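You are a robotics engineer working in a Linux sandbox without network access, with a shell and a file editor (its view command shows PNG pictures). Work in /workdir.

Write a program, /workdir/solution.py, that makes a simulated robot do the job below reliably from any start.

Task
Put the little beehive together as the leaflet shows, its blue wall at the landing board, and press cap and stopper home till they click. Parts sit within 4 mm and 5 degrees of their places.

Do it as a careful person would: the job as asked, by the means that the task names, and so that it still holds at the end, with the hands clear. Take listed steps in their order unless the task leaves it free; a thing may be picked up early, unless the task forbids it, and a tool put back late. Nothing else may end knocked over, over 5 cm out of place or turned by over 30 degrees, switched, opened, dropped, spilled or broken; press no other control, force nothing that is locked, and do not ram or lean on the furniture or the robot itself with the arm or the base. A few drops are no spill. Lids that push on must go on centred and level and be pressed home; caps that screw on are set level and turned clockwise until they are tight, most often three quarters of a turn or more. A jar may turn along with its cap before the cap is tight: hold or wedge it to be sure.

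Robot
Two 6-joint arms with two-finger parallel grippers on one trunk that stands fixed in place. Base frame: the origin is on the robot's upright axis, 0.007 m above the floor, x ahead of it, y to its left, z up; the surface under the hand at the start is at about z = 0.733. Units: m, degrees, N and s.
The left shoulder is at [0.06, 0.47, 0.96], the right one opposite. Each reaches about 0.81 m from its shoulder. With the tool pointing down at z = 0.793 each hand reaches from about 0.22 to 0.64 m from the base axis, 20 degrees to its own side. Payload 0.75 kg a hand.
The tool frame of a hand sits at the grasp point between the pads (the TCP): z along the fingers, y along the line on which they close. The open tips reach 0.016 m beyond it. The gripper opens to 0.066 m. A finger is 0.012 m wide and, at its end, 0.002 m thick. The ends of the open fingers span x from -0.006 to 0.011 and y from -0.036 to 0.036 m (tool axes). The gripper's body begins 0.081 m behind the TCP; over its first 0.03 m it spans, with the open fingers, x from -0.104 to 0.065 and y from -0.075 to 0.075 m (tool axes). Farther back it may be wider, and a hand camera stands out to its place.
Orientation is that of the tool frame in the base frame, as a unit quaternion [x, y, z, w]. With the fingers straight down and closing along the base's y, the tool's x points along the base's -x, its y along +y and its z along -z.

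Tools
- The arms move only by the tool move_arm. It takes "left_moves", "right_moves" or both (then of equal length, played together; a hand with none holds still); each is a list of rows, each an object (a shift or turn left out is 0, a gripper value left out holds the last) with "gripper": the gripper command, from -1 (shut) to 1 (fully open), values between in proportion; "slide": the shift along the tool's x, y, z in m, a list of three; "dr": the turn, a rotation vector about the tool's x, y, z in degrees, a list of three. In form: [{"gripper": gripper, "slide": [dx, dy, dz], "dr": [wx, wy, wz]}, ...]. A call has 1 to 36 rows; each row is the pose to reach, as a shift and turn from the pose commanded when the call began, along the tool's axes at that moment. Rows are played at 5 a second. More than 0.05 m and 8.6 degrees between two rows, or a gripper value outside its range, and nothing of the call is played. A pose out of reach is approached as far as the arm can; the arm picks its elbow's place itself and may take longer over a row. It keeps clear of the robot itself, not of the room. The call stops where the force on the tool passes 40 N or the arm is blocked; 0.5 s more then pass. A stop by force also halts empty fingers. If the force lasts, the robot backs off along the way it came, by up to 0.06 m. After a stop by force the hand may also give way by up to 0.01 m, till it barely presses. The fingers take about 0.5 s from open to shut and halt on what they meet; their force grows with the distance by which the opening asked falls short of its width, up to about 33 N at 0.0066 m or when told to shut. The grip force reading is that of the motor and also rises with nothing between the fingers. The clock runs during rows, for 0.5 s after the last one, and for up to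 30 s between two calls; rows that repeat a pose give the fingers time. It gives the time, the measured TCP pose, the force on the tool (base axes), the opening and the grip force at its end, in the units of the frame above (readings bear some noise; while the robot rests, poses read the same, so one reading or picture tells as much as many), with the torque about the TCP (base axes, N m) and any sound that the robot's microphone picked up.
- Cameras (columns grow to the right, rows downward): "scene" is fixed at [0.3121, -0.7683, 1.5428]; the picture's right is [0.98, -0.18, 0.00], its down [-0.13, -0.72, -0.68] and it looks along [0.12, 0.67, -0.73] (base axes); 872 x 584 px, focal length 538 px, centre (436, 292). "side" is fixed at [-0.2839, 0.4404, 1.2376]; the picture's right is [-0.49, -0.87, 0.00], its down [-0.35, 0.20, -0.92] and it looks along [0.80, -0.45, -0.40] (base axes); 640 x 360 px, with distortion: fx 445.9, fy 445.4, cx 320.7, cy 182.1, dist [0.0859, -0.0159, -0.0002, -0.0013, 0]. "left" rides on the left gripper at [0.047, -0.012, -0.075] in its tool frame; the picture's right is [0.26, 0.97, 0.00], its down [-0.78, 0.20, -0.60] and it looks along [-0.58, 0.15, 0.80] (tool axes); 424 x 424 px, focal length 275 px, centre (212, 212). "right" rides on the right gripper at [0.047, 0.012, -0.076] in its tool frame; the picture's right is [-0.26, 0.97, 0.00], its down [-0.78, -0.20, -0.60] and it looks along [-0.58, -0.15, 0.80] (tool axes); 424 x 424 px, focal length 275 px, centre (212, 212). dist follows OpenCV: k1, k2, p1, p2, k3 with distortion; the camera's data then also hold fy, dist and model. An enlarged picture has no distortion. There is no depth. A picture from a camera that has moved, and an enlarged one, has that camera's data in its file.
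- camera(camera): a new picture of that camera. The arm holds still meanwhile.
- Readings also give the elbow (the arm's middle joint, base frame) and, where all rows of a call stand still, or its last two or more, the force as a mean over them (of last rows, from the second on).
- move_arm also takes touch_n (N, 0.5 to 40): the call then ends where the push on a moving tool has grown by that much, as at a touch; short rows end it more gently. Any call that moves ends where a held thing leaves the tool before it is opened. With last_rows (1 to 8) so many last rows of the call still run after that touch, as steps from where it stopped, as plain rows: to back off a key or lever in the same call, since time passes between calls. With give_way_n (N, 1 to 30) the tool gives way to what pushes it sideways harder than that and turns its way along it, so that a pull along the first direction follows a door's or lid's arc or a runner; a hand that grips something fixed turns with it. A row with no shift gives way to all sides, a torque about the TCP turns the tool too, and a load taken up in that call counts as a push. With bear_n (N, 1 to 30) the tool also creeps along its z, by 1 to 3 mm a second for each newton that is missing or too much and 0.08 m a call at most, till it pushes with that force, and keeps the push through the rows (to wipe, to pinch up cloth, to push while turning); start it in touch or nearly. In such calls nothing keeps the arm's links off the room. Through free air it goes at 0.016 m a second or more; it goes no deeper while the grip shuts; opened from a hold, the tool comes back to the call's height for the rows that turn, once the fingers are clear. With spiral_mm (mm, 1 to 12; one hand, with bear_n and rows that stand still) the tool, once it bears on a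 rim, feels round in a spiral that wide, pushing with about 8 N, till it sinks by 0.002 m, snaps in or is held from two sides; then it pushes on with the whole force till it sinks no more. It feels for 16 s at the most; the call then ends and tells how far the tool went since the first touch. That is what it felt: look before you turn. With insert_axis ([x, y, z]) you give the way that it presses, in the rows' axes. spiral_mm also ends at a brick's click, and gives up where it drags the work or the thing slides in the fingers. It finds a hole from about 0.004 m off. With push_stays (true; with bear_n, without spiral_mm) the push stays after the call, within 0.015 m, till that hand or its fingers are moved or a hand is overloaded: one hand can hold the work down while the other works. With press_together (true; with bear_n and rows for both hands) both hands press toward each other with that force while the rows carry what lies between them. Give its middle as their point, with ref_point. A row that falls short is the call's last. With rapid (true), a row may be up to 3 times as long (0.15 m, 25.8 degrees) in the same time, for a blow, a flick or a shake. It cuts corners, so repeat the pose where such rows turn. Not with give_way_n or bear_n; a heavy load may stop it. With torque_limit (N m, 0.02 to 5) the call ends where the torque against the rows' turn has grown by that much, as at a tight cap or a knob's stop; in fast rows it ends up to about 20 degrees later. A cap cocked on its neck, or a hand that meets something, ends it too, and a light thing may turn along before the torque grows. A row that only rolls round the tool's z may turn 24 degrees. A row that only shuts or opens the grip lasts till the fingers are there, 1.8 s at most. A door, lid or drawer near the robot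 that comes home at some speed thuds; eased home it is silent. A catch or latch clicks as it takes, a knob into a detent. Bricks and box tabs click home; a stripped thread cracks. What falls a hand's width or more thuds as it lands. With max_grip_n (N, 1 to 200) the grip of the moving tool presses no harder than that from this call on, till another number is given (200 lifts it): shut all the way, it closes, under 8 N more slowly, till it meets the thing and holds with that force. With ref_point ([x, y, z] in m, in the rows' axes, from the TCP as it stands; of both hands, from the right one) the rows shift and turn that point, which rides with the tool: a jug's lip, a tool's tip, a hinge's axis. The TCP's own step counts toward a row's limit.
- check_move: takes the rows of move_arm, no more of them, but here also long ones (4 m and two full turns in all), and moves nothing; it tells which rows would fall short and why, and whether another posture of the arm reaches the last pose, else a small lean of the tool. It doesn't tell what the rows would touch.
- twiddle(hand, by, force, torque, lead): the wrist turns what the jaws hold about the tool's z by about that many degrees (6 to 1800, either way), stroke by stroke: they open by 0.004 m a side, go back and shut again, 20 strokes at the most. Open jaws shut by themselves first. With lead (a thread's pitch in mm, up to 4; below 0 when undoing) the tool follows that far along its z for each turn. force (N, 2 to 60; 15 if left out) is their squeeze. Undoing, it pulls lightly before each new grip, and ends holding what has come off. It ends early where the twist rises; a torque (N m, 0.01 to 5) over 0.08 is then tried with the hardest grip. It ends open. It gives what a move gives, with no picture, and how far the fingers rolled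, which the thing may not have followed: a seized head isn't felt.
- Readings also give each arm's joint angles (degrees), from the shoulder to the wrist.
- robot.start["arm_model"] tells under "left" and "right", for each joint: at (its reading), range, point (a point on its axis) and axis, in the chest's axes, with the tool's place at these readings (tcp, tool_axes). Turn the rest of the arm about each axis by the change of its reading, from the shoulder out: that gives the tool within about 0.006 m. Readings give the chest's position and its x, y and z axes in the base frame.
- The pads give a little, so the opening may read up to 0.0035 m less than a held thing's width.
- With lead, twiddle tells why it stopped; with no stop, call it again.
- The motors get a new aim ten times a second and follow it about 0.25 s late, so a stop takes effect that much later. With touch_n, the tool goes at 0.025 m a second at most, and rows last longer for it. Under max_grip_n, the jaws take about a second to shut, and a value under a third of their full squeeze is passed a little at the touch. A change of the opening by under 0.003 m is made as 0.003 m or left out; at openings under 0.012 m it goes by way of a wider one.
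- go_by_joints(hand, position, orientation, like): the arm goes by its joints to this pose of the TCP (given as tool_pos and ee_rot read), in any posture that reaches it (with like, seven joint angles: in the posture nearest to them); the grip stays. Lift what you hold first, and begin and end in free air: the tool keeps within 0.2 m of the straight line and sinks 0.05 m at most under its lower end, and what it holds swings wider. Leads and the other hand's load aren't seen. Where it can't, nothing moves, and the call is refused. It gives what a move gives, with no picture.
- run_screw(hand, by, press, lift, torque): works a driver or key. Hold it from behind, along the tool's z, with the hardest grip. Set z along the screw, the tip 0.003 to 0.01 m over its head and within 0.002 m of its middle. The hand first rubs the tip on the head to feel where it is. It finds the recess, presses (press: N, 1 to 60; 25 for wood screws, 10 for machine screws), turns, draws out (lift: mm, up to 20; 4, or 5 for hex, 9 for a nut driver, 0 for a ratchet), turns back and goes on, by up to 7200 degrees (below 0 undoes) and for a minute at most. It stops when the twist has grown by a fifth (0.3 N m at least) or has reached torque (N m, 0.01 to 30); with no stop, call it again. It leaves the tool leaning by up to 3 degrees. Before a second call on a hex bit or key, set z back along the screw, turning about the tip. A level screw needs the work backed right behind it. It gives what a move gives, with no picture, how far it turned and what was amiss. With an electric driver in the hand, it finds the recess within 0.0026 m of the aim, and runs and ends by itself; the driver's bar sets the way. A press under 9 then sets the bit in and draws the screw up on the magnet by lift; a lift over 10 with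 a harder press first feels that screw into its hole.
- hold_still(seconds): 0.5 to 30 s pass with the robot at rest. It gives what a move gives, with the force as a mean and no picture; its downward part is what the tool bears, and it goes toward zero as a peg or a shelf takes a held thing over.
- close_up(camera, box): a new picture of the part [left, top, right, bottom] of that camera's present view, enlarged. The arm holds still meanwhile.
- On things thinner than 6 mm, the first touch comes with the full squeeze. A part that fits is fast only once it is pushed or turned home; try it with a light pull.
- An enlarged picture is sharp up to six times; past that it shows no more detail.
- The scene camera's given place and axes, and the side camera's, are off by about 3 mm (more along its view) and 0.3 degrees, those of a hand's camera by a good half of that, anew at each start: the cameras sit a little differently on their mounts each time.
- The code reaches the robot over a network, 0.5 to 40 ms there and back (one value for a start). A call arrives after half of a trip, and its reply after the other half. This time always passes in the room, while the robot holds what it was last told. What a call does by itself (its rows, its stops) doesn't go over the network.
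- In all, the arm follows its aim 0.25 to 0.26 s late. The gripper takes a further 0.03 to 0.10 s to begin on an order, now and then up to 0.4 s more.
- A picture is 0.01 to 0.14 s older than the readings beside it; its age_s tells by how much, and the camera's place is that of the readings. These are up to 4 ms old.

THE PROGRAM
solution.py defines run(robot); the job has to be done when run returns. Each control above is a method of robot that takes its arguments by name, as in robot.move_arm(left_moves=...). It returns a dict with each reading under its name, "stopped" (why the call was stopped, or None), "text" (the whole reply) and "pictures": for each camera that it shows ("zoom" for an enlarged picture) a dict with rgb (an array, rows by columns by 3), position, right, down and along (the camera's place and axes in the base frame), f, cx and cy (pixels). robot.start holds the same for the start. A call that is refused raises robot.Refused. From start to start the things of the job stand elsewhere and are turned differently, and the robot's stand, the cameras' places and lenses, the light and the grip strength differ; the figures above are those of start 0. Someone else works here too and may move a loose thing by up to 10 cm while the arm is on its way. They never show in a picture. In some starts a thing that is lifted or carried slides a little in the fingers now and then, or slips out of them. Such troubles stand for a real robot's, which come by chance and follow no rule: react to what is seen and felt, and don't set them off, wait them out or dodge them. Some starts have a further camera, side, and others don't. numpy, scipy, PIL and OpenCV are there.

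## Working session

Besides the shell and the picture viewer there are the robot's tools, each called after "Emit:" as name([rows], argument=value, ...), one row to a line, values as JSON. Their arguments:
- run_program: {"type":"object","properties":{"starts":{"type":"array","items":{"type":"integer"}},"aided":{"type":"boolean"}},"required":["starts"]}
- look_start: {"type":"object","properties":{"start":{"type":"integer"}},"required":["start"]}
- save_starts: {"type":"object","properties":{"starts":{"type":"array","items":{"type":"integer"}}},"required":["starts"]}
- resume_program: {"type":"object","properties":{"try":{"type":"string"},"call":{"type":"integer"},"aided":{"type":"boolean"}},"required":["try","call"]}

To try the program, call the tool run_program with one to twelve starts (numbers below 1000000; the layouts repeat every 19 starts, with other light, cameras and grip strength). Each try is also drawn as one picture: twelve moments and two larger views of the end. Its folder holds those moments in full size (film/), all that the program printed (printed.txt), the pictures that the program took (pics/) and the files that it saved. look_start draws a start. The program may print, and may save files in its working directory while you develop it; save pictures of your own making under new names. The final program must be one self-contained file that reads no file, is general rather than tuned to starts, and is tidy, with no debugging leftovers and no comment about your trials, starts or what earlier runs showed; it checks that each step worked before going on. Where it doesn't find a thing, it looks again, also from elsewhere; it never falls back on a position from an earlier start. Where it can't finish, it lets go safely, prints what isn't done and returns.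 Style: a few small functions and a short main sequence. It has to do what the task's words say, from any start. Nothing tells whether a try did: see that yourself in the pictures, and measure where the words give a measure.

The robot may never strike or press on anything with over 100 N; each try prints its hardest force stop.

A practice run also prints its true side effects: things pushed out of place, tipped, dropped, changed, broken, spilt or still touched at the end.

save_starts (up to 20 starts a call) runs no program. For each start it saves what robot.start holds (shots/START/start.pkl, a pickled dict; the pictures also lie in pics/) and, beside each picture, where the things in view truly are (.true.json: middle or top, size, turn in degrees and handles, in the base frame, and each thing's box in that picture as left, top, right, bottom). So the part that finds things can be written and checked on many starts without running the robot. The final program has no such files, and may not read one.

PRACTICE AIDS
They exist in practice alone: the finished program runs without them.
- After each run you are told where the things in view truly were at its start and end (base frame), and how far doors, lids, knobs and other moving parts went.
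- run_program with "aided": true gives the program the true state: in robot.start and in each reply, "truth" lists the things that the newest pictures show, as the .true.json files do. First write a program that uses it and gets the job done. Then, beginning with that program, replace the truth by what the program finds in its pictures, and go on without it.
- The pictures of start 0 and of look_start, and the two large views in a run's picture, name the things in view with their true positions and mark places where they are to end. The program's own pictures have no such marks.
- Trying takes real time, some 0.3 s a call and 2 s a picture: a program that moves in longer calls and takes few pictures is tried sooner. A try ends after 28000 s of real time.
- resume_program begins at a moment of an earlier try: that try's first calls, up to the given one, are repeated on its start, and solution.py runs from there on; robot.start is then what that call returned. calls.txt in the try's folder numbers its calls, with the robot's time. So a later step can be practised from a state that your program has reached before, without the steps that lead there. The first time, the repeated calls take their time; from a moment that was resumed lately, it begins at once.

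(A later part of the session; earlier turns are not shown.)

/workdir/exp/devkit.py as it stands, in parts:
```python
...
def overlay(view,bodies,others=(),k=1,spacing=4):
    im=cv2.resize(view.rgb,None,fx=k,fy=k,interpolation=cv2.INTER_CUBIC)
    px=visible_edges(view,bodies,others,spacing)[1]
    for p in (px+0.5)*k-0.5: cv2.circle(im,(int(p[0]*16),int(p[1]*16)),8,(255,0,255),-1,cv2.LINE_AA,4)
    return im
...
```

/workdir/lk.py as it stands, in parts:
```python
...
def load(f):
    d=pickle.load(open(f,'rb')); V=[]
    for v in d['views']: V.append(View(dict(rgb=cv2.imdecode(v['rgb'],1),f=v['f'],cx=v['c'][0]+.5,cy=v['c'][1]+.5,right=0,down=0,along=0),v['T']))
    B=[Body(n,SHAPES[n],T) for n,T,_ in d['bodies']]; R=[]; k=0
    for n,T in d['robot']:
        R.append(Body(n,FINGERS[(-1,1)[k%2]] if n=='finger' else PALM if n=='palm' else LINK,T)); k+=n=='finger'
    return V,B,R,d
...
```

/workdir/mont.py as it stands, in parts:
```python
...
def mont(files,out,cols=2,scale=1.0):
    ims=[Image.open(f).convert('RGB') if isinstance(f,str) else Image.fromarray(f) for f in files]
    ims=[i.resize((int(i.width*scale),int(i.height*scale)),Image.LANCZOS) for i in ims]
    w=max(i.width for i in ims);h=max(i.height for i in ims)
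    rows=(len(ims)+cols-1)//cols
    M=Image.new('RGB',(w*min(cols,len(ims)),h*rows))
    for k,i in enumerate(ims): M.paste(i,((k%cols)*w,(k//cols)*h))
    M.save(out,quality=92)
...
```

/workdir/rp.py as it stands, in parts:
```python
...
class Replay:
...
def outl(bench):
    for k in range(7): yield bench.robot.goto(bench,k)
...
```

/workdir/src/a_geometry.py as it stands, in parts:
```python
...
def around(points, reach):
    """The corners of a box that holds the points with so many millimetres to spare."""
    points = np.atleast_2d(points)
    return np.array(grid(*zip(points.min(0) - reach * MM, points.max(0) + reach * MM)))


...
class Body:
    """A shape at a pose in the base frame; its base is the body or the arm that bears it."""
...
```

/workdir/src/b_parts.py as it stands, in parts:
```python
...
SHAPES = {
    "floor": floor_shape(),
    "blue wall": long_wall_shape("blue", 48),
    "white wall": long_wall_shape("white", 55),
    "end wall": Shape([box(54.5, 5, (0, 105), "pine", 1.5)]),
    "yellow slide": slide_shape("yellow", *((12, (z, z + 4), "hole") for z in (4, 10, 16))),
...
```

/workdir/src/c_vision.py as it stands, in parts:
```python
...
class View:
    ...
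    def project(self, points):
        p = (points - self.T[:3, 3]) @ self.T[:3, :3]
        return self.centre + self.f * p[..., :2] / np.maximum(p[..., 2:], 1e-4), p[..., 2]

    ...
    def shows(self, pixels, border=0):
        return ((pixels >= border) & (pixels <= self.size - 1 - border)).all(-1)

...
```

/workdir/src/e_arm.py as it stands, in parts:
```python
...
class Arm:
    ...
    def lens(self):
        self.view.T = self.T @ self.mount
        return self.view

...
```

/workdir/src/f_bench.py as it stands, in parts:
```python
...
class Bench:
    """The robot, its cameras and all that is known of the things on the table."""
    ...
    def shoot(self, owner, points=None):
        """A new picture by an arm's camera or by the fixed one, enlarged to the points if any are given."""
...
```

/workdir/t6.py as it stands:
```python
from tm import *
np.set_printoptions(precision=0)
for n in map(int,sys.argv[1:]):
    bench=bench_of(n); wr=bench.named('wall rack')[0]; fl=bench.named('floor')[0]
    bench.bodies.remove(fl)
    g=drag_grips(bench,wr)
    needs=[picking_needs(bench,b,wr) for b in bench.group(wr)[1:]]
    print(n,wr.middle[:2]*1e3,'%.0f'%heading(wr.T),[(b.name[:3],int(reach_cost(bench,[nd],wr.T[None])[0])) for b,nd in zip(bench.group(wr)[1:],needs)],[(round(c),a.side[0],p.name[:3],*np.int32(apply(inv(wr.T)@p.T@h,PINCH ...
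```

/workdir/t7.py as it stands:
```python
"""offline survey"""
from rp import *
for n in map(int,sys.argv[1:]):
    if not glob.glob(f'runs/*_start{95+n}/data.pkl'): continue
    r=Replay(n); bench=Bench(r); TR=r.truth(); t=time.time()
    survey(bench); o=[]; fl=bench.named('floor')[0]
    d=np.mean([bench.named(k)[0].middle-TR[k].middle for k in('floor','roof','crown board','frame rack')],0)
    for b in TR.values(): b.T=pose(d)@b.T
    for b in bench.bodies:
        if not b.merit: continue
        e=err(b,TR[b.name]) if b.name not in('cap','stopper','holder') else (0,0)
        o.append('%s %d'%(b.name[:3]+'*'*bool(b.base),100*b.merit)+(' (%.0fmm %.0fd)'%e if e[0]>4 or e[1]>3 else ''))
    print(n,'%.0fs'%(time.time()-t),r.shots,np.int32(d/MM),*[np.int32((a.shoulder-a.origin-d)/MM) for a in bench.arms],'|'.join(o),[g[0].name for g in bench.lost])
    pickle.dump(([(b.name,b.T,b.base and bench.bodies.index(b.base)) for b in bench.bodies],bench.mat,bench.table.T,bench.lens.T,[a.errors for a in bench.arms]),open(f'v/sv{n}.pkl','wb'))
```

Emit:
run_program(starts=[105,106,107,108,109,110,111,112,113], aided=true)

```text
start 105: the program ran to its end; ended at 32 s after 73 calls; force stops 0; side effects: none; picture: runs/023_start105/film.png
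truly, at the start (base frame, m): hive floor middle [0.581, -0.206, 0.8], turned 81.0 degrees; blue front wall middle [0.632, 0.101, 0.791], turned -100.0 degrees; white back wall middle [0.681, 0.092, 0.791], turned -100.0 degrees; end wall middle [0.587, 0.108, 0.791], turned -100.0 degrees; end wall middle [0.545, 0.116, 0.791], turned -100.0 degrees; yellow entrance slide middle [0.35, -0.243, 0.751], turned 92.0 degrees; green vent slide middle [0.435, -0.035, 0.736], turned 50.0 degrees; comb frame middle [0.414, 0.263, 0.781], turned -84.0 degrees; comb frame middle [0.419, 0.22, 0.781], turned -84.0 degrees; comb frame middle [0.424, 0.176, 0.781], turned -84.0 degrees; comb frame middle [0.429, 0.132, 0.781], turned -84.0 degrees; black feeder middle [0.434, 0.085, 0.781], turned -84.0 degrees; sugar slab middle [0.439, 0.04, 0.776], turned -84.0 degrees; crown board middle [0.425, -0.481, 0.744], turned -111.0 degrees; queen cage middle [0.423, -0.292, 0.767], turned 41.0 degrees; hive roof middle [0.623, -0.498, 0.766], turned -89.0 degrees
truly, at the end (base frame, m): hive floor middle [0.581, -0.206, 0.8], turned 81.0 degrees; blue front wall middle [0.632, 0.101, 0.791], turned -100.0 degrees; white back wall middle [0.681, 0.092, 0.791], turned -100.0 degrees; end wall middle [0.587, 0.108, 0.791], turned -100.0 degrees; end wall middle [0.545, 0.116, 0.791], turned -100.0 degrees; yellow entrance slide middle [0.35, -0.243, 0.751], turned 92.0 degrees; green vent slide middle [0.435, -0.035, 0.736], turned 50.0 degrees; comb frame middle [0.414, 0.263, 0.781], turned -84.0 degrees; comb frame middle [0.419, 0.22, 0.781], turned -84.0 degrees; comb frame middle [0.424, 0.176, 0.781], turned -84.0 degrees; comb frame middle [0.429, 0.132, 0.781], turned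 -84.0 degrees; black feeder middle [0.434, 0.085, 0.781], turned -84.0 degrees; sugar slab middle [0.439, 0.04, 0.776], turned -84.0 degrees; crown board middle [0.425, -0.481, 0.744], turned -111.0 degrees; queen cage middle [0.423, -0.292, 0.767], turned 41.0 degrees; hive roof middle [0.623, -0.498, 0.766], turned -89.0 degrees

start 106: the program ran to its end; ended at 33 s after 79 calls; force stops 0; side effects: none; picture: runs/023_start106/film.png
truly, at the start (base frame, m): hive floor middle [0.594, -0.09, 0.815], turned -127.0 degrees; blue front wall middle [0.766, 0.121, 0.806], turned -123.0 degrees; white back wall middle [0.808, 0.093, 0.806], turned -123.0 degrees; end wall middle [0.728, 0.146, 0.806], turned -123.0 degrees; end wall middle [0.692, 0.169, 0.806], turned -123.0 degrees; yellow entrance slide middle [0.414, -0.212, 0.756], turned 126.0 degrees; green vent slide middle [0.528, 0.047, 0.75], turned 96.0 degrees; comb frame middle [0.671, 0.323, 0.796], turned -126.0 degrees; comb frame middle [0.645, 0.287, 0.796], turned -126.0 degrees; comb frame middle [0.619, 0.252, 0.796], turned -126.0 degrees; comb frame middle [0.593, 0.216, 0.796], turned -126.0 degrees; black feeder middle [0.566, 0.178, 0.796], turned -126.0 degrees; sugar slab middle [0.539, 0.141, 0.791], turned -126.0 degrees; crown board middle [0.243, -0.262, 0.759], turned -115.0 degrees; queen cage middle [0.383, 0.041, 0.782], turned 149.0 degrees; hive roof middle [0.413, -0.391, 0.781], turned -139.0 degrees
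truly, at the end (base frame, m): hive floor middle [0.594, -0.09, 0.815], turned -127.0 degrees; blue front wall middle [0.766, 0.121, 0.806], turned -123.0 degrees; white back wall middle [0.808, 0.093, 0.806], turned -123.0 degrees; end wall middle [0.728, 0.146, 0.806], turned -123.0 degrees; end wall middle [0.692, 0.169, 0.806], turned -123.0 degrees; yellow entrance slide middle [0.414, -0.212, 0.756], turned 126.0 degrees; green vent slide middle [0.528, 0.047, 0.75], turned 96.0 degrees; comb frame middle [0.671, 0.323, 0.796], turned -126.0 degrees; comb frame middle [0.645, 0.287, 0.796], turned -126.0 degrees; comb frame middle [0.619, 0.252, 0.796], turned -126.0 degrees; comb frame middle [0.593, 0.216, 0.796], turned -126.0 degrees; black feeder middle [0.566, 0.178, 0.796], turned -126.0 degrees; sugar slab middle [0.539, 0.141, 0.791], turned -126.0 degrees; crown board middle [0.243, -0.262, 0.759], turned -115.0 degrees; queen cage middle [0.383, 0.041, 0.782], turned 149.0 degrees; hive roof middle [0.413, -0.391, 0.781], turned -139.0 degrees

start 107: the program ran to its end; ended at 32 s after 74 calls; force stops 0; side effects: none; picture: runs/023_start107/film.png
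truly, at the start (base frame, m): hive floor middle [0.474, -0.154, 0.799], turned -85.0 degrees; blue front wall middle [0.526, 0.146, 0.79], turned -74.0 degrees; white back wall middle [0.574, 0.16, 0.79], turned -74.0 degrees; end wall middle [0.482, 0.133, 0.79], turned -74.0 degrees; end wall middle [0.442, 0.122, 0.79], turned -74.0 degrees; yellow entrance slide middle [0.447, -0.345, 0.735], turned -59.0 degrees; green vent slide middle [0.33, -0.078, 0.735], turned -67.0 degrees; comb frame middle [0.313, 0.242, 0.78], turned -103.0 degrees; comb frame middle [0.303, 0.199, 0.78], turned -103.0 degrees; comb frame middle [0.293, 0.156, 0.78], turned -103.0 degrees; comb frame middle [0.283, 0.113, 0.78], turned -103.0 degrees; black feeder middle [0.272, 0.067, 0.78], turned -103.0 degrees; sugar slab middle [0.262, 0.022, 0.776], turned -103.0 degrees; crown board middle [0.237, -0.432, 0.743], turned -93.0 degrees; queen cage middle [0.276, -0.283, 0.767], turned 40.0 degrees; hive roof middle [0.496, -0.546, 0.766], turned 12.0 degrees
truly, at the end (base frame, m): hive floor middle [0.474, -0.154, 0.799], turned -85.0 degrees; blue front wall middle [0.526, 0.146, 0.79], turned -74.0 degrees; white back wall middle [0.574, 0.16, 0.79], turned -74.0 degrees; end wall middle [0.482, 0.133, 0.79], turned -74.0 degrees; end wall middle [0.442, 0.122, 0.79], turned -74.0 degrees; yellow entrance slide middle [0.447, -0.345, 0.735], turned -59.0 degrees; green vent slide middle [0.33, -0.078, 0.735], turned -67.0 degrees; comb frame middle [0.313, 0.242, 0.78], turned -103.0 degrees; comb frame middle [0.303, 0.199, 0.78], turned -103.0 degrees; comb frame middle [0.293, 0.156, 0.78], turned -103.0 degrees; comb frame middle [0.283, 0.113, 0.78], turned -103.0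 degrees; black feeder middle [0.272, 0.067, 0.78], turned -103.0 degrees; sugar slab middle [0.262, 0.022, 0.776], turned -103.0 degrees; crown board middle [0.237, -0.432, 0.743], turned -93.0 degrees; queen cage middle [0.276, -0.283, 0.767], turned 40.0 degrees; hive roof middle [0.496, -0.546, 0.766], turned 12.0 degrees

start 108: the program ran to its end; ended at 34 s after 82 calls; force stops 0; side effects: none; picture: runs/023_start108/film.png
truly, at the start (base frame, m): hive floor middle [0.605, -0.05, 0.809], turned 110.0 degrees; blue front wall middle [0.563, 0.238, 0.8], turned -84.0 degrees; white back wall middle [0.612, 0.243, 0.8], turned -84.0 degrees; end wall middle [0.517, 0.233, 0.8], turned -84.0 degrees; end wall middle [0.475, 0.228, 0.8], turned -84.0 degrees; yellow entrance slide middle [0.43, -0.015, 0.745], turned -170.0 degrees; green vent slide middle [0.357, -0.214, 0.745], turned 95.0 degrees; comb frame middle [0.349, 0.307, 0.79], turned -82.0 degrees; comb frame middle [0.356, 0.263, 0.79], turned -82.0 degrees; comb frame middle [0.362, 0.22, 0.79], turned -82.0 degrees; comb frame middle [0.368, 0.176, 0.79], turned -82.0 degrees; black feeder middle [0.374, 0.414, 0.784], turned 147.0 degrees; sugar slab middle [0.382, 0.084, 0.786], turned -82.0 degrees; crown board middle [0.429, -0.385, 0.753], turned -96.0 degrees; queen cage middle [0.594, -0.26, 0.777], turned -78.0 degrees; hive roof middle [0.643, -0.444, 0.776], turned 95.0 degrees
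truly, at the end (base frame, m): hive floor middle [0.605, -0.05, 0.809], turned 110.0 degrees; blue front wall middle [0.563, 0.238, 0.8], turned -84.0 degrees; white back wall middle [0.612, 0.243, 0.8], turned -84.0 degrees; end wall middle [0.517, 0.233, 0.8], turned -84.0 degrees; end wall middle [0.475, 0.228, 0.8], turned -84.0 degrees; yellow entrance slide middle [0.43, -0.015, 0.745], turned -170.0 degrees; green vent slide middle [0.357, -0.214, 0.745], turned 95.0 degrees; comb frame middle [0.349, 0.307, 0.79], turned -82.0 degrees; comb frame middle [0.356, 0.263, 0.79], turned -82.0 degrees; comb frame middle [0.362, 0.22, 0.79], turned -82.0 degrees; comb frame middle [0.368, 0.176, 0.79], turned -82.0 degrees; black feeder middle [0.374, 0.414, 0.784], turned 147.0 degrees; sugar slab middle [0.382, 0.084, 0.786], turned -82.0 degrees; crown board middle [0.429, -0.385, 0.753], turned -96.0 degrees; queen cage middle [0.594, -0.26, 0.777], turned -78.0 degrees; hive roof middle [0.643, -0.444, 0.776], turned 95.0 degrees

start 109: the program ran to its end; ended at 32 s after 76 calls; force stops 0; side effects: none; picture: runs/023_start109/film.png
truly, at the start (base frame, m): hive floor middle [0.691, -0.15, 0.806], turned 179.0 degrees; blue front wall middle [0.732, 0.138, 0.797], turned -89.0 degrees; white back wall middle [0.782, 0.139, 0.797], turned -89.0 degrees; end wall middle [0.686, 0.138, 0.797], turned -89.0 degrees; end wall middle [0.645, 0.137, 0.797], turned -89.0 degrees; yellow entrance slide middle [0.575, -0.33, 0.741], turned 131.0 degrees; green vent slide middle [0.509, -0.107, 0.747], turned -100.0 degrees; comb frame middle [0.55, 0.292, 0.787], turned -102.0 degrees; comb frame middle [0.542, 0.249, 0.787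], turned -102.0 degrees; comb frame middle [0.533, 0.206, 0.787], turned -102.0 degrees; comb frame middle [0.524, 0.163, 0.787], turned -102.0 degrees; black feeder middle [0.515, 0.117, 0.787], turned -102.0 degrees; sugar slab middle [0.506, 0.072, 0.782], turned -102.0 degrees; crown board middle [0.492, -0.545, 0.75], turned 98.0 degrees; queen cage middle [0.498, -0.199, 0.773], turned 1.0 degrees; hive roof middle [0.718, -0.456, 0.772], turned -96.0 degrees
truly, at the end (base frame, m): hive floor middle [0.691, -0.15, 0.806], turned 179.0 degrees; blue front wall middle [0.732, 0.138, 0.797], turned -89.0 degrees; white back wall middle [0.782, 0.139, 0.797], turned -89.0 degrees; end wall middle [0.686, 0.138, 0.797], turned -89.0 degrees; end wall middle [0.645, 0.137, 0.797], turned -89.0 degrees; yellow entrance slide middle [0.575, -0.33, 0.741], turned 131.0 degrees; green vent slide middle [0.509, -0.107, 0.747], turned -100.0 degrees; comb frame middle [0.55, 0.292, 0.787], turned -102.0 degrees; comb frame middle [0.542, 0.249, 0.787], turned -102.0 degrees; comb frame middle [0.533, 0.206, 0.787], turned -102.0 degrees; comb frame middle [0.524, 0.163, 0.787], turned -102.0 degrees; black feeder middle [0.515, 0.117, 0.787], turned -102.0 degrees; sugar slab middle [0.506, 0.072, 0.782], turned -102.0 degrees; crown board middle [0.492, -0.545, 0.75], turned 98.0 degrees; queen cage middle [0.498, -0.199, 0.773], turned 1.0 degrees; hive roof middle [0.718, -0.456, 0.772], turned -96.0 degrees

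start 110: the program ran to its end; ended at 32 s after 80 calls; force stops 0; side effects: none; picture: runs/023_start110/film.png
truly, at the start (base frame, m): hive floor middle [0.5, -0.139, 0.802], turned -105.0 degrees; blue front wall middle [0.595, 0.121, 0.793], turned -120.0 degrees; white back wall middle [0.639, 0.096, 0.793], turned -120.0 degrees; end wall middle [0.555, 0.143, 0.793], turned -120.0 degrees; end wall middle [0.519, 0.164, 0.793], turned -120.0 degrees; yellow entrance slide middle [0.26, 0.006, 0.738], turned -57.0 degrees; green vent slide middle [0.446, -0.374, 0.738], turned 89.0 degrees; comb frame middle [0.416, 0.279, 0.783], turned -104.0 degrees; comb frame middle [0.406, 0.236, 0.783], turned -104.0 degrees; comb frame middle [0.395, 0.193, 0.783], turned -104.0 degrees; comb frame middle [0.385, 0.15, 0.783], turned -104.0 degrees; black feeder middle [0.374, 0.105, 0.783], turned -104.0 degrees; sugar slab middle [0.363, 0.06, 0.779], turned -104.0 degrees; crown board middle [0.238, -0.433, 0.746], turned -103.0 degrees; queen cage middle [0.515, -0.314, 0.77], turned -74.0 degrees; hive roof middle [0.46, -0.536, 0.769], turned -14.0 degrees
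truly, at the end (base frame, m): hive floor middle [0.5, -0.139, 0.802], turned -105.0 degrees; blue front wall middle [0.595, 0.121, 0.793], turned -120.0 degrees; white back wall middle [0.639, 0.096, 0.793], turned -120.0 degrees; end wall middle [0.555, 0.143, 0.793], turned -120.0 degrees; end wall middle [0.519, 0.164, 0.793], turned -120.0 degrees; yellow entrance slide middle [0.26, 0.006, 0.738], turned -57.0 degrees; green vent slide middle [0.446, -0.374, 0.738], turned 89.0 degrees; comb frame middle [0.416, 0.279, 0.783], turned -104.0 degrees; comb frame middle [0.406, 0.236, 0.783], turned -104.0 degrees; comb frame middle [0.395, 0.193, 0.783], turned -104.0 degrees; comb frame middle [0.385, 0.15, 0.783], turned -104.0 degrees; black feeder middle [0.374, 0.105, 0.783], turned -104.0 degrees; sugar slab middle [0.363, 0.06, 0.779], turned -104.0 degrees; crown board middle [0.238, -0.433, 0.746], turned -103.0 degrees; queen cage middle [0.515, -0.314, 0.77], turned -74.0 degrees; hive roof middle [0.46, -0.536, 0.769], turned -14.0 degrees

start 111: the program ran to its end; ended at 34 s after 80 calls; force stops 0; side effects: none; picture: runs/023_start111/film.png
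truly, at the start (base frame, m): hive floor middle [0.646, -0.142, 0.804], turned -78.0 degrees; blue front wall middle [0.641, 0.169, 0.795], turned -86.0 degrees; white back wall middle [0.691, 0.173, 0.795], turned -86.0 degrees; end wall middle [0.595, 0.166, 0.795], turned -86.0 degrees; end wall middle [0.554, 0.163, 0.795], turned -86.0 degrees; yellow entrance slide middle [0.482, -0.059, 0.74], turned 112.0 degrees; green vent slide middle [0.495, -0.192, 0.74], turned 39.0 degrees; comb frame middle [0.455, 0.308, 0.785], turned -99.0 degrees; comb frame middle [0.448, 0.265, 0.785], turned -99.0 degrees; comb frame middle [0.441, 0.222, 0.785], turned -99.0 degrees; comb frame middle [0.433, 0.178, 0.785], turned -99.0 degrees; black feeder middle [0.426, 0.132, 0.785], turned -99.0 degrees; sugar slab middle [0.418, 0.086, 0.781], turned -99.0 degrees; crown board middle [0.39, -0.421, 0.748], turned -82.0 degrees; queen cage middle [0.484, 0.021, 0.772], turned -8.0 degrees; hive roof middle [0.596, -0.453, 0.771], turned -82.0 degrees
truly, at the end (base frame, m): hive floor middle [0.646, -0.142, 0.804], turned -78.0 degrees; blue front wall middle [0.641, 0.169, 0.795], turned -86.0 degrees; white back wall middle [0.691, 0.173, 0.795], turned -86.0 degrees; end wall middle [0.595, 0.166, 0.795], turned -86.0 degrees; end wall middle [0.554, 0.163, 0.795], turned -86.0 degrees; yellow entrance slide middle [0.482, -0.059, 0.74], turned 112.0 degrees; green vent slide middle [0.495, -0.192, 0.74], turned 39.0 degrees; comb frame middle [0.455, 0.308, 0.785], turned -99.0 degrees; comb frame middle [0.448, 0.265, 0.785], turned -99.0 degrees; comb frame middle [0.441, 0.222, 0.785], turned -99.0 degrees; comb frame middle [0.433, 0.178, 0.785], turned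 -99.0 degrees; black feeder middle [0.426, 0.132, 0.785], turned -99.0 degrees; sugar slab middle [0.418, 0.086, 0.781], turned -99.0 degrees; crown board middle [0.39, -0.421, 0.748], turned -82.0 degrees; queen cage middle [0.484, 0.021, 0.772], turned -8.0 degrees; hive roof middle [0.596, -0.453, 0.771], turned -82.0 degrees

start 112: the program ran to its end; ended at 33 s after 81 calls; force stops 0; side effects: none; picture: runs/023_start112/film.png
truly, at the start (base frame, m): hive floor middle [0.569, -0.061, 0.815], turned 96.0 degrees; blue front wall middle [0.583, 0.246, 0.806], turned -106.0 degrees; white back wall middle [0.631, 0.232, 0.806], turned -106.0 degrees; end wall middle [0.539, 0.259, 0.806], turned -106.0 degrees; end wall middle [0.498, 0.27, 0.806], turned -106.0 degrees; yellow entrance slide middle [0.324, 0.1, 0.751], turned 98.0 degrees; green vent slide middle [0.437, -0.109, 0.751], turned 15.0 degrees; comb frame middle [0.35, 0.39, 0.796], turned -90.0 degrees; comb frame middle [0.35, 0.346, 0.796], turned -90.0 degrees; comb frame middle [0.35, 0.302, 0.796], turned -90.0 degrees; comb frame middle [0.351, 0.258, 0.796], turned -90.0 degrees; black feeder middle [0.351, 0.211, 0.796], turned -90.0 degrees; sugar slab middle [0.351, 0.165, 0.791], turned -90.0 degrees; crown board middle [0.47, -0.367, 0.759], turned -92.0 degrees; queen cage middle [0.364, -0.115, 0.788], turned -87.0 degrees; hive roof middle [0.68, -0.37, 0.781], turned -177.0 degrees
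truly, at the end (base frame, m): hive floor middle [0.569, -0.061, 0.815], turned 96.0 degrees; blue front wall middle [0.583, 0.246, 0.806], turned -106.0 degrees; white back wall middle [0.631, 0.232, 0.806], turned -106.0 degrees; end wall middle [0.539, 0.259, 0.806], turned -106.0 degrees; end wall middle [0.498, 0.27, 0.806], turned -106.0 degrees; yellow entrance slide middle [0.324, 0.1, 0.751], turned 98.0 degrees; green vent slide middle [0.437, -0.109, 0.751], turned 15.0 degrees; comb frame middle [0.35, 0.39, 0.796], turned -90.0 degrees; comb frame middle [0.35, 0.346, 0.796], turned -90.0 degrees; comb frame middle [0.35, 0.302, 0.796], turned -90.0 degrees; comb frame middle [0.351, 0.258, 0.796], turned -90.0 degrees; black feeder middle [0.351, 0.211, 0.796], turned -90.0 degrees; sugar slab middle [0.351, 0.165, 0.791], turned -90.0 degrees; crown board middle [0.47, -0.367, 0.759], turned -92.0 degrees; queen cage middle [0.364, -0.115, 0.788], turned -87.0 degrees; hive roof middle [0.68, -0.37, 0.781], turned -177.0 degrees

start 113: the program ran to its end; ended at 31 s after 80 calls; force stops 0; side effects: none; picture: runs/023_start113/film.png
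truly, at the start (base frame, m): hive floor middle [0.546, -0.104, 0.806], turned -125.0 degrees; blue front wall middle [0.785, 0.129, 0.797], turned -115.0 degrees; white back wall middle [0.83, 0.108, 0.797], turned -115.0 degrees; end wall middle [0.743, 0.148, 0.797], turned -115.0 degrees; end wall middle [0.705, 0.166, 0.797], turned -115.0 degrees; yellow entrance slide middle [0.436, 0.137, 0.757], turned -15.0 degrees; green vent slide middle [0.509, 0.114, 0.742], turned -2.0 degrees; comb frame middle [0.675, 0.366, 0.787], turned -125.0 degrees; comb frame middle [0.649, 0.33, 0.787], turned -125.0 degrees; comb frame middle [0.624, 0.294, 0.787], turned -125.0 degrees; comb frame middle [0.599, 0.258, 0.787], turned -125.0 degrees; black feeder middle [0.571, 0.22, 0.787], turned -125.0 degrees; sugar slab middle [0.545, 0.182, 0.783], turned -125.0 degrees; crown board middle [0.229, -0.237, 0.75], turned -113.0 degrees; queen cage middle [0.395, 0.098, 0.774], turned -177.0 degrees; hive roof middle [0.397, -0.457, 0.773], turned -148.0 degrees
truly, at the end (base frame, m): hive floor middle [0.546, -0.104, 0.806], turned -125.0 degrees; blue front wall middle [0.785, 0.129, 0.797], turned -115.0 degrees; white back wall middle [0.83, 0.108, 0.797], turned -115.0 degrees; end wall middle [0.743, 0.148, 0.797], turned -115.0 degrees; end wall middle [0.705, 0.166, 0.797], turned -115.0 degrees; yellow entrance slide middle [0.436, 0.137, 0.757], turned -15.0 degrees; green vent slide middle [0.509, 0.114, 0.742], turned -2.0 degrees; comb frame middle [0.675, 0.366, 0.787], turned -125.0 degrees; comb frame middle [0.649, 0.33, 0.787], turned -125.0 degrees; comb frame middle [0.624, 0.294, 0.787], turned -125.0 degrees; comb frame middle [0.599,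 0.258, 0.787], turned -125.0 degrees; black feeder middle [0.571, 0.22, 0.787], turned -125.0 degrees; sugar slab middle [0.545, 0.182, 0.783], turned -125.0 degrees; crown board middle [0.229, -0.237, 0.75], turned -113.0 degrees; queen cage middle [0.395, 0.098, 0.774], turned -177.0 degrees; hive roof middle [0.397, -0.457, 0.773], turned -148.0 degrees
```

```bash
cd /workdir; ./par t7.py | sed 's/ [3-5][0-9]|/|/g'; cat tr.py
```

```text
0 26s 114 [-4  0  1] [-2  0 -3] [ 3 -6  3] roo|cro|fee*|gre|cag|cap|flo|fra|hol|wal|yel 27|sto 29 []
1 9s 38 [-1 -4 -1] [-4  4  0] [-5 -6  1] flo|roo|cro|wal|fra|hol|fee*|yel|gre|cag|sto|cap 31 []
2 13s 52 [-5  0 -5] [-4  0 -6] [-4 -1 -4] flo|roo|cro|wal 38 (4mm 0d)|hol|fee*|yel|gre|cag|sto|cap|fra 45 []
3 23s 120 [ 3 -2 -2] [-6  0  1] [0 0 2] flo|roo|cro|hol|fee|yel|cag|sto|wal|fra 29|gre* 24 (5mm 1d)|cap 26 []
4 16s 43 [  4   1 -13] [-6  0  1] [-7 -1  3] roo|cro|wal|fra|hol|fee*|yel|gre|cag|sto|cap|flo 41 []
5 10s 43 [-8 -2 -6] [8 1 4] [-2  2  0] flo|roo|cro|wal|fra|fee 31 (5mm 1d)|yel 43 (14mm 180d)|gre|cag|sto|cap|hol 42 []
6 12s 50 [0 3 0] [0 1 1] [-8  0 -1] flo|roo 60|cro|wal|fee*|yel|gre|cag|sto|cap|hol|fra 42 []
7 10s 35 [ 0  0 -9] [-2 -7  3] [-7 -3  0] flo|roo|cro|wal|fra|hol|fee*|yel|gre 35 (1mm 20d)|cag|sto|cap 30 []
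8 11s 43 [-2  1 -2] [5 3 4] [-1  8  0] flo|roo|cro|wal|fra|hol|fee*|gre|cag|sto|cap|yel 44 (3mm 6d) []
9 15s 53 [ 5 -4  0] [-5  0  0] [ 2 -4  6] flo|roo|cro|wal|fee|yel|gre|cag|sto|hol|fra|cap 23 []
10 20s 73 [ 2  0 -4] [2 0 1] [ 5 -4  3] roo|gre 34 (5mm 1d)|flo|cro|wal|hol|yel 38 (5mm 1d)|cag|fra|fee*|sto 26|cap 22 []
11 13s 49 [-1  0 -3] [ 4 -2  3] [-6  5 -2] flo|roo|cro|wal|fra|hol|yel|gre|cag|sto|cap|fee* 35 []
12 19s 77 [ 4 -4  3] [ 1 -1  1] [3 0 5] flo|roo|cro|gre|cag|sto|cap|hol|wal|fra|fee*|yel 36 (3mm 4d) []
13 11s 46 [ 0  0 -5] [-2 -3 -1] [2 5 3] flo|roo 63|cro|wal|fra|fee|yel|gre|cag|sto|cap|hol 34 []
14 10s 39 [-3  1 -4] [0 2 1] [ 0 -3  0] flo|roo 61|cro 61|wal|fra|hol|fee*|yel|gre 37 (13mm 179d)|cag|sto|cap 39 []
15 18s 66 [ 4  4 -4] [0 3 0] [-7  2 -2] flo|roo|cro|wal|yel|sto|gre|cag|hol|fee* 34 (4mm 1d)|fra|cap 26 []
16 26s 109 [-4  1  2] [ 0 -1  0] [ 0  0 -1] roo|cro|gre|sto|flo|hol|fee*|yel|cag|wal|fra|cap 28 []
17 23s 94 [-1  4 -5] [-7 -1  0] [-5 -2  0] flo|roo|cro|fee*|gre|cag*|sto|cap|fra|wal|yel 33 (12mm 174d)|hol 29 []
18 20s 63 [18 14  1] [-22 -18   2] [-17 -18   0] roo 46 (23mm 0d)|cro 44 (23mm 0d)|yel 42 (21mm 5d)|gre 48 (22mm 2d)|cag 37 (23mm 0d)|sto|cap|wal 33 (21mm 1d)|flo 42 (24mm 0d)|hol|fee* 37 (22mm 1d)|fra 40 (69mm 179d) []
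import json,glob,sys
def things(n):
    out={}
    for f in sorted(glob.glob(f'shots/{n}/pics/*.true.json')):
        for t in json.load(open(f))['things']:
            out[(t['name'],tuple(t.get('centre',t.get('top'))))]=t
    return list(out.values())
if __name__=='__main__':
    import collections
    D=collections.defaultdict(list)
    for n in range(19):
        for t in things(n): D[t['name']].append((n,t))
    for k,v in D.items():
        print(k,v[0][1]['size'], [x for x in v[0][1] if x not in('name','centre','size','yaw','tilt','foot_top_z','box')])
        if k in('comb frame','end wall','white back wall'): continue
        print('  '+' | '.join(f"{n}:{t['centre'][0]:.2f},{t['centre'][1]:.2f},{t['centre'][2]:.3f} {t['yaw']:.0f}"+(f" t{t['tilt']}" if t['tilt'] else '') for n,t in v))
```

Emit:
save_starts(starts=[19,20,21,22,23,24,25,26,27,28,29,30,31,32,33,34,35,36,37])

```text
shots/19: start.pkl, pics/000_scene.true.json, pics/000_right.true.json, pics/000_left.true.json, pics/000_side.true.json
shots/20: start.pkl, pics/000_scene.true.json, pics/000_right.true.json, pics/000_left.true.json, pics/000_side.true.json
shots/21: start.pkl, pics/000_scene.true.json, pics/000_right.true.json, pics/000_left.true.json, pics/000_side.true.json
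shots/22: start.pkl, pics/000_scene.true.json, pics/000_right.true.json, pics/000_left.true.json, pics/000_side.true.json
shots/23: start.pkl, pics/000_scene.true.json, pics/000_right.true.json, pics/000_left.true.json, pics/000_side.true.json
shots/24: start.pkl, pics/000_scene.true.json, pics/000_right.true.json, pics/000_left.true.json, pics/000_side.true.json
shots/25: start.pkl, pics/000_scene.true.json, pics/000_right.true.json, pics/000_left.true.json, pics/000_side.true.json
shots/26: start.pkl, pics/000_scene.true.json, pics/000_right.true.json, pics/000_left.true.json, pics/000_side.true.json
shots/27: start.pkl, pics/000_scene.true.json, pics/000_right.true.json, pics/000_left.true.json, pics/000_side.true.json
shots/28: start.pkl, pics/000_scene.true.json, pics/000_right.true.json, pics/000_left.true.json, pics/000_side.true.json
shots/29: start.pkl, pics/000_scene.true.json, pics/000_right.true.json, pics/000_left.true.json, pics/000_side.true.json
shots/30: start.pkl, pics/000_scene.true.json, pics/000_right.true.json, pics/000_left.true.json, pics/000_side.true.json
shots/31: start.pkl, pics/000_scene.true.json, pics/000_right.true.json, pics/000_left.true.json, pics/000_side.true.json
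shots/32: start.pkl, pics/000_scene.true.json, pics/000_right.true.json, pics/000_left.true.json, pics/000_side.true.json
shots/33: start.pkl, pics/000_scene.true.json, pics/000_right.true.json, pics/000_left.true.json, pics/000_side.true.json
shots/34: start.pkl, pics/000_scene.true.json, pics/000_right.true.json, pics/000_left.true.json, pics/000_side.true.json
shots/35: start.pkl, pics/000_scene.true.json, pics/000_right.true.json, pics/000_left.true.json, pics/000_side.true.json
shots/36: start.pkl, pics/000_scene.true.json, pics/000_right.true.json, pics/000_left.true.json, pics/000_side.true.json
shots/37: start.pkl, pics/000_scene.true.json, pics/000_right.true.json, pics/000_left.true.json, pics/000_side.true.json
```

```bash
cd /workdir && cat > t8.py <<'E'
"""t8.py n:name ... : found pose over three views"""
from rp import *
ims=[]
for a in sys.argv[1:]:
    n,name=a.split(':'); r=Replay(int(n)); bench=Bench(r); B,bench.mat,bench.table.T,bench.lens.T,E=pickle.load(open(f'v/sv{n}.pkl','rb'))
    bench.bodies=[Body(k,SHAPES[k],T) for k,T,_ in B]; b=[b for b in bench.bodies if b.name.startswith(name)][0]
    for arm,e in zip(bench.arms,E): arm.errors=e
    row=[]
    for o in outl(bench):
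        if o.lens.shows(o.lens.project(b.middle)[0],20) and len(row)<4:
            v=bench.shoot(o,around(b.middle,40)); im=overlay(v,[b],[x for x in bench.bodies if x is not b],spacing=5); row.append(cv2.resize(im[:,144:728] if im.shape[1]>500 else im,(300,300),interpolation=cv2.INTER_AREA))
    ims+=row+[row[0]*0]*(4-len(row))
os.remove('v/a.jpg'); mont(ims,'v/a.jpg',4,1)
E
python3 t8.py 5:yel 14:gre 17:yel 7:gre
```

```text
(no output)
```

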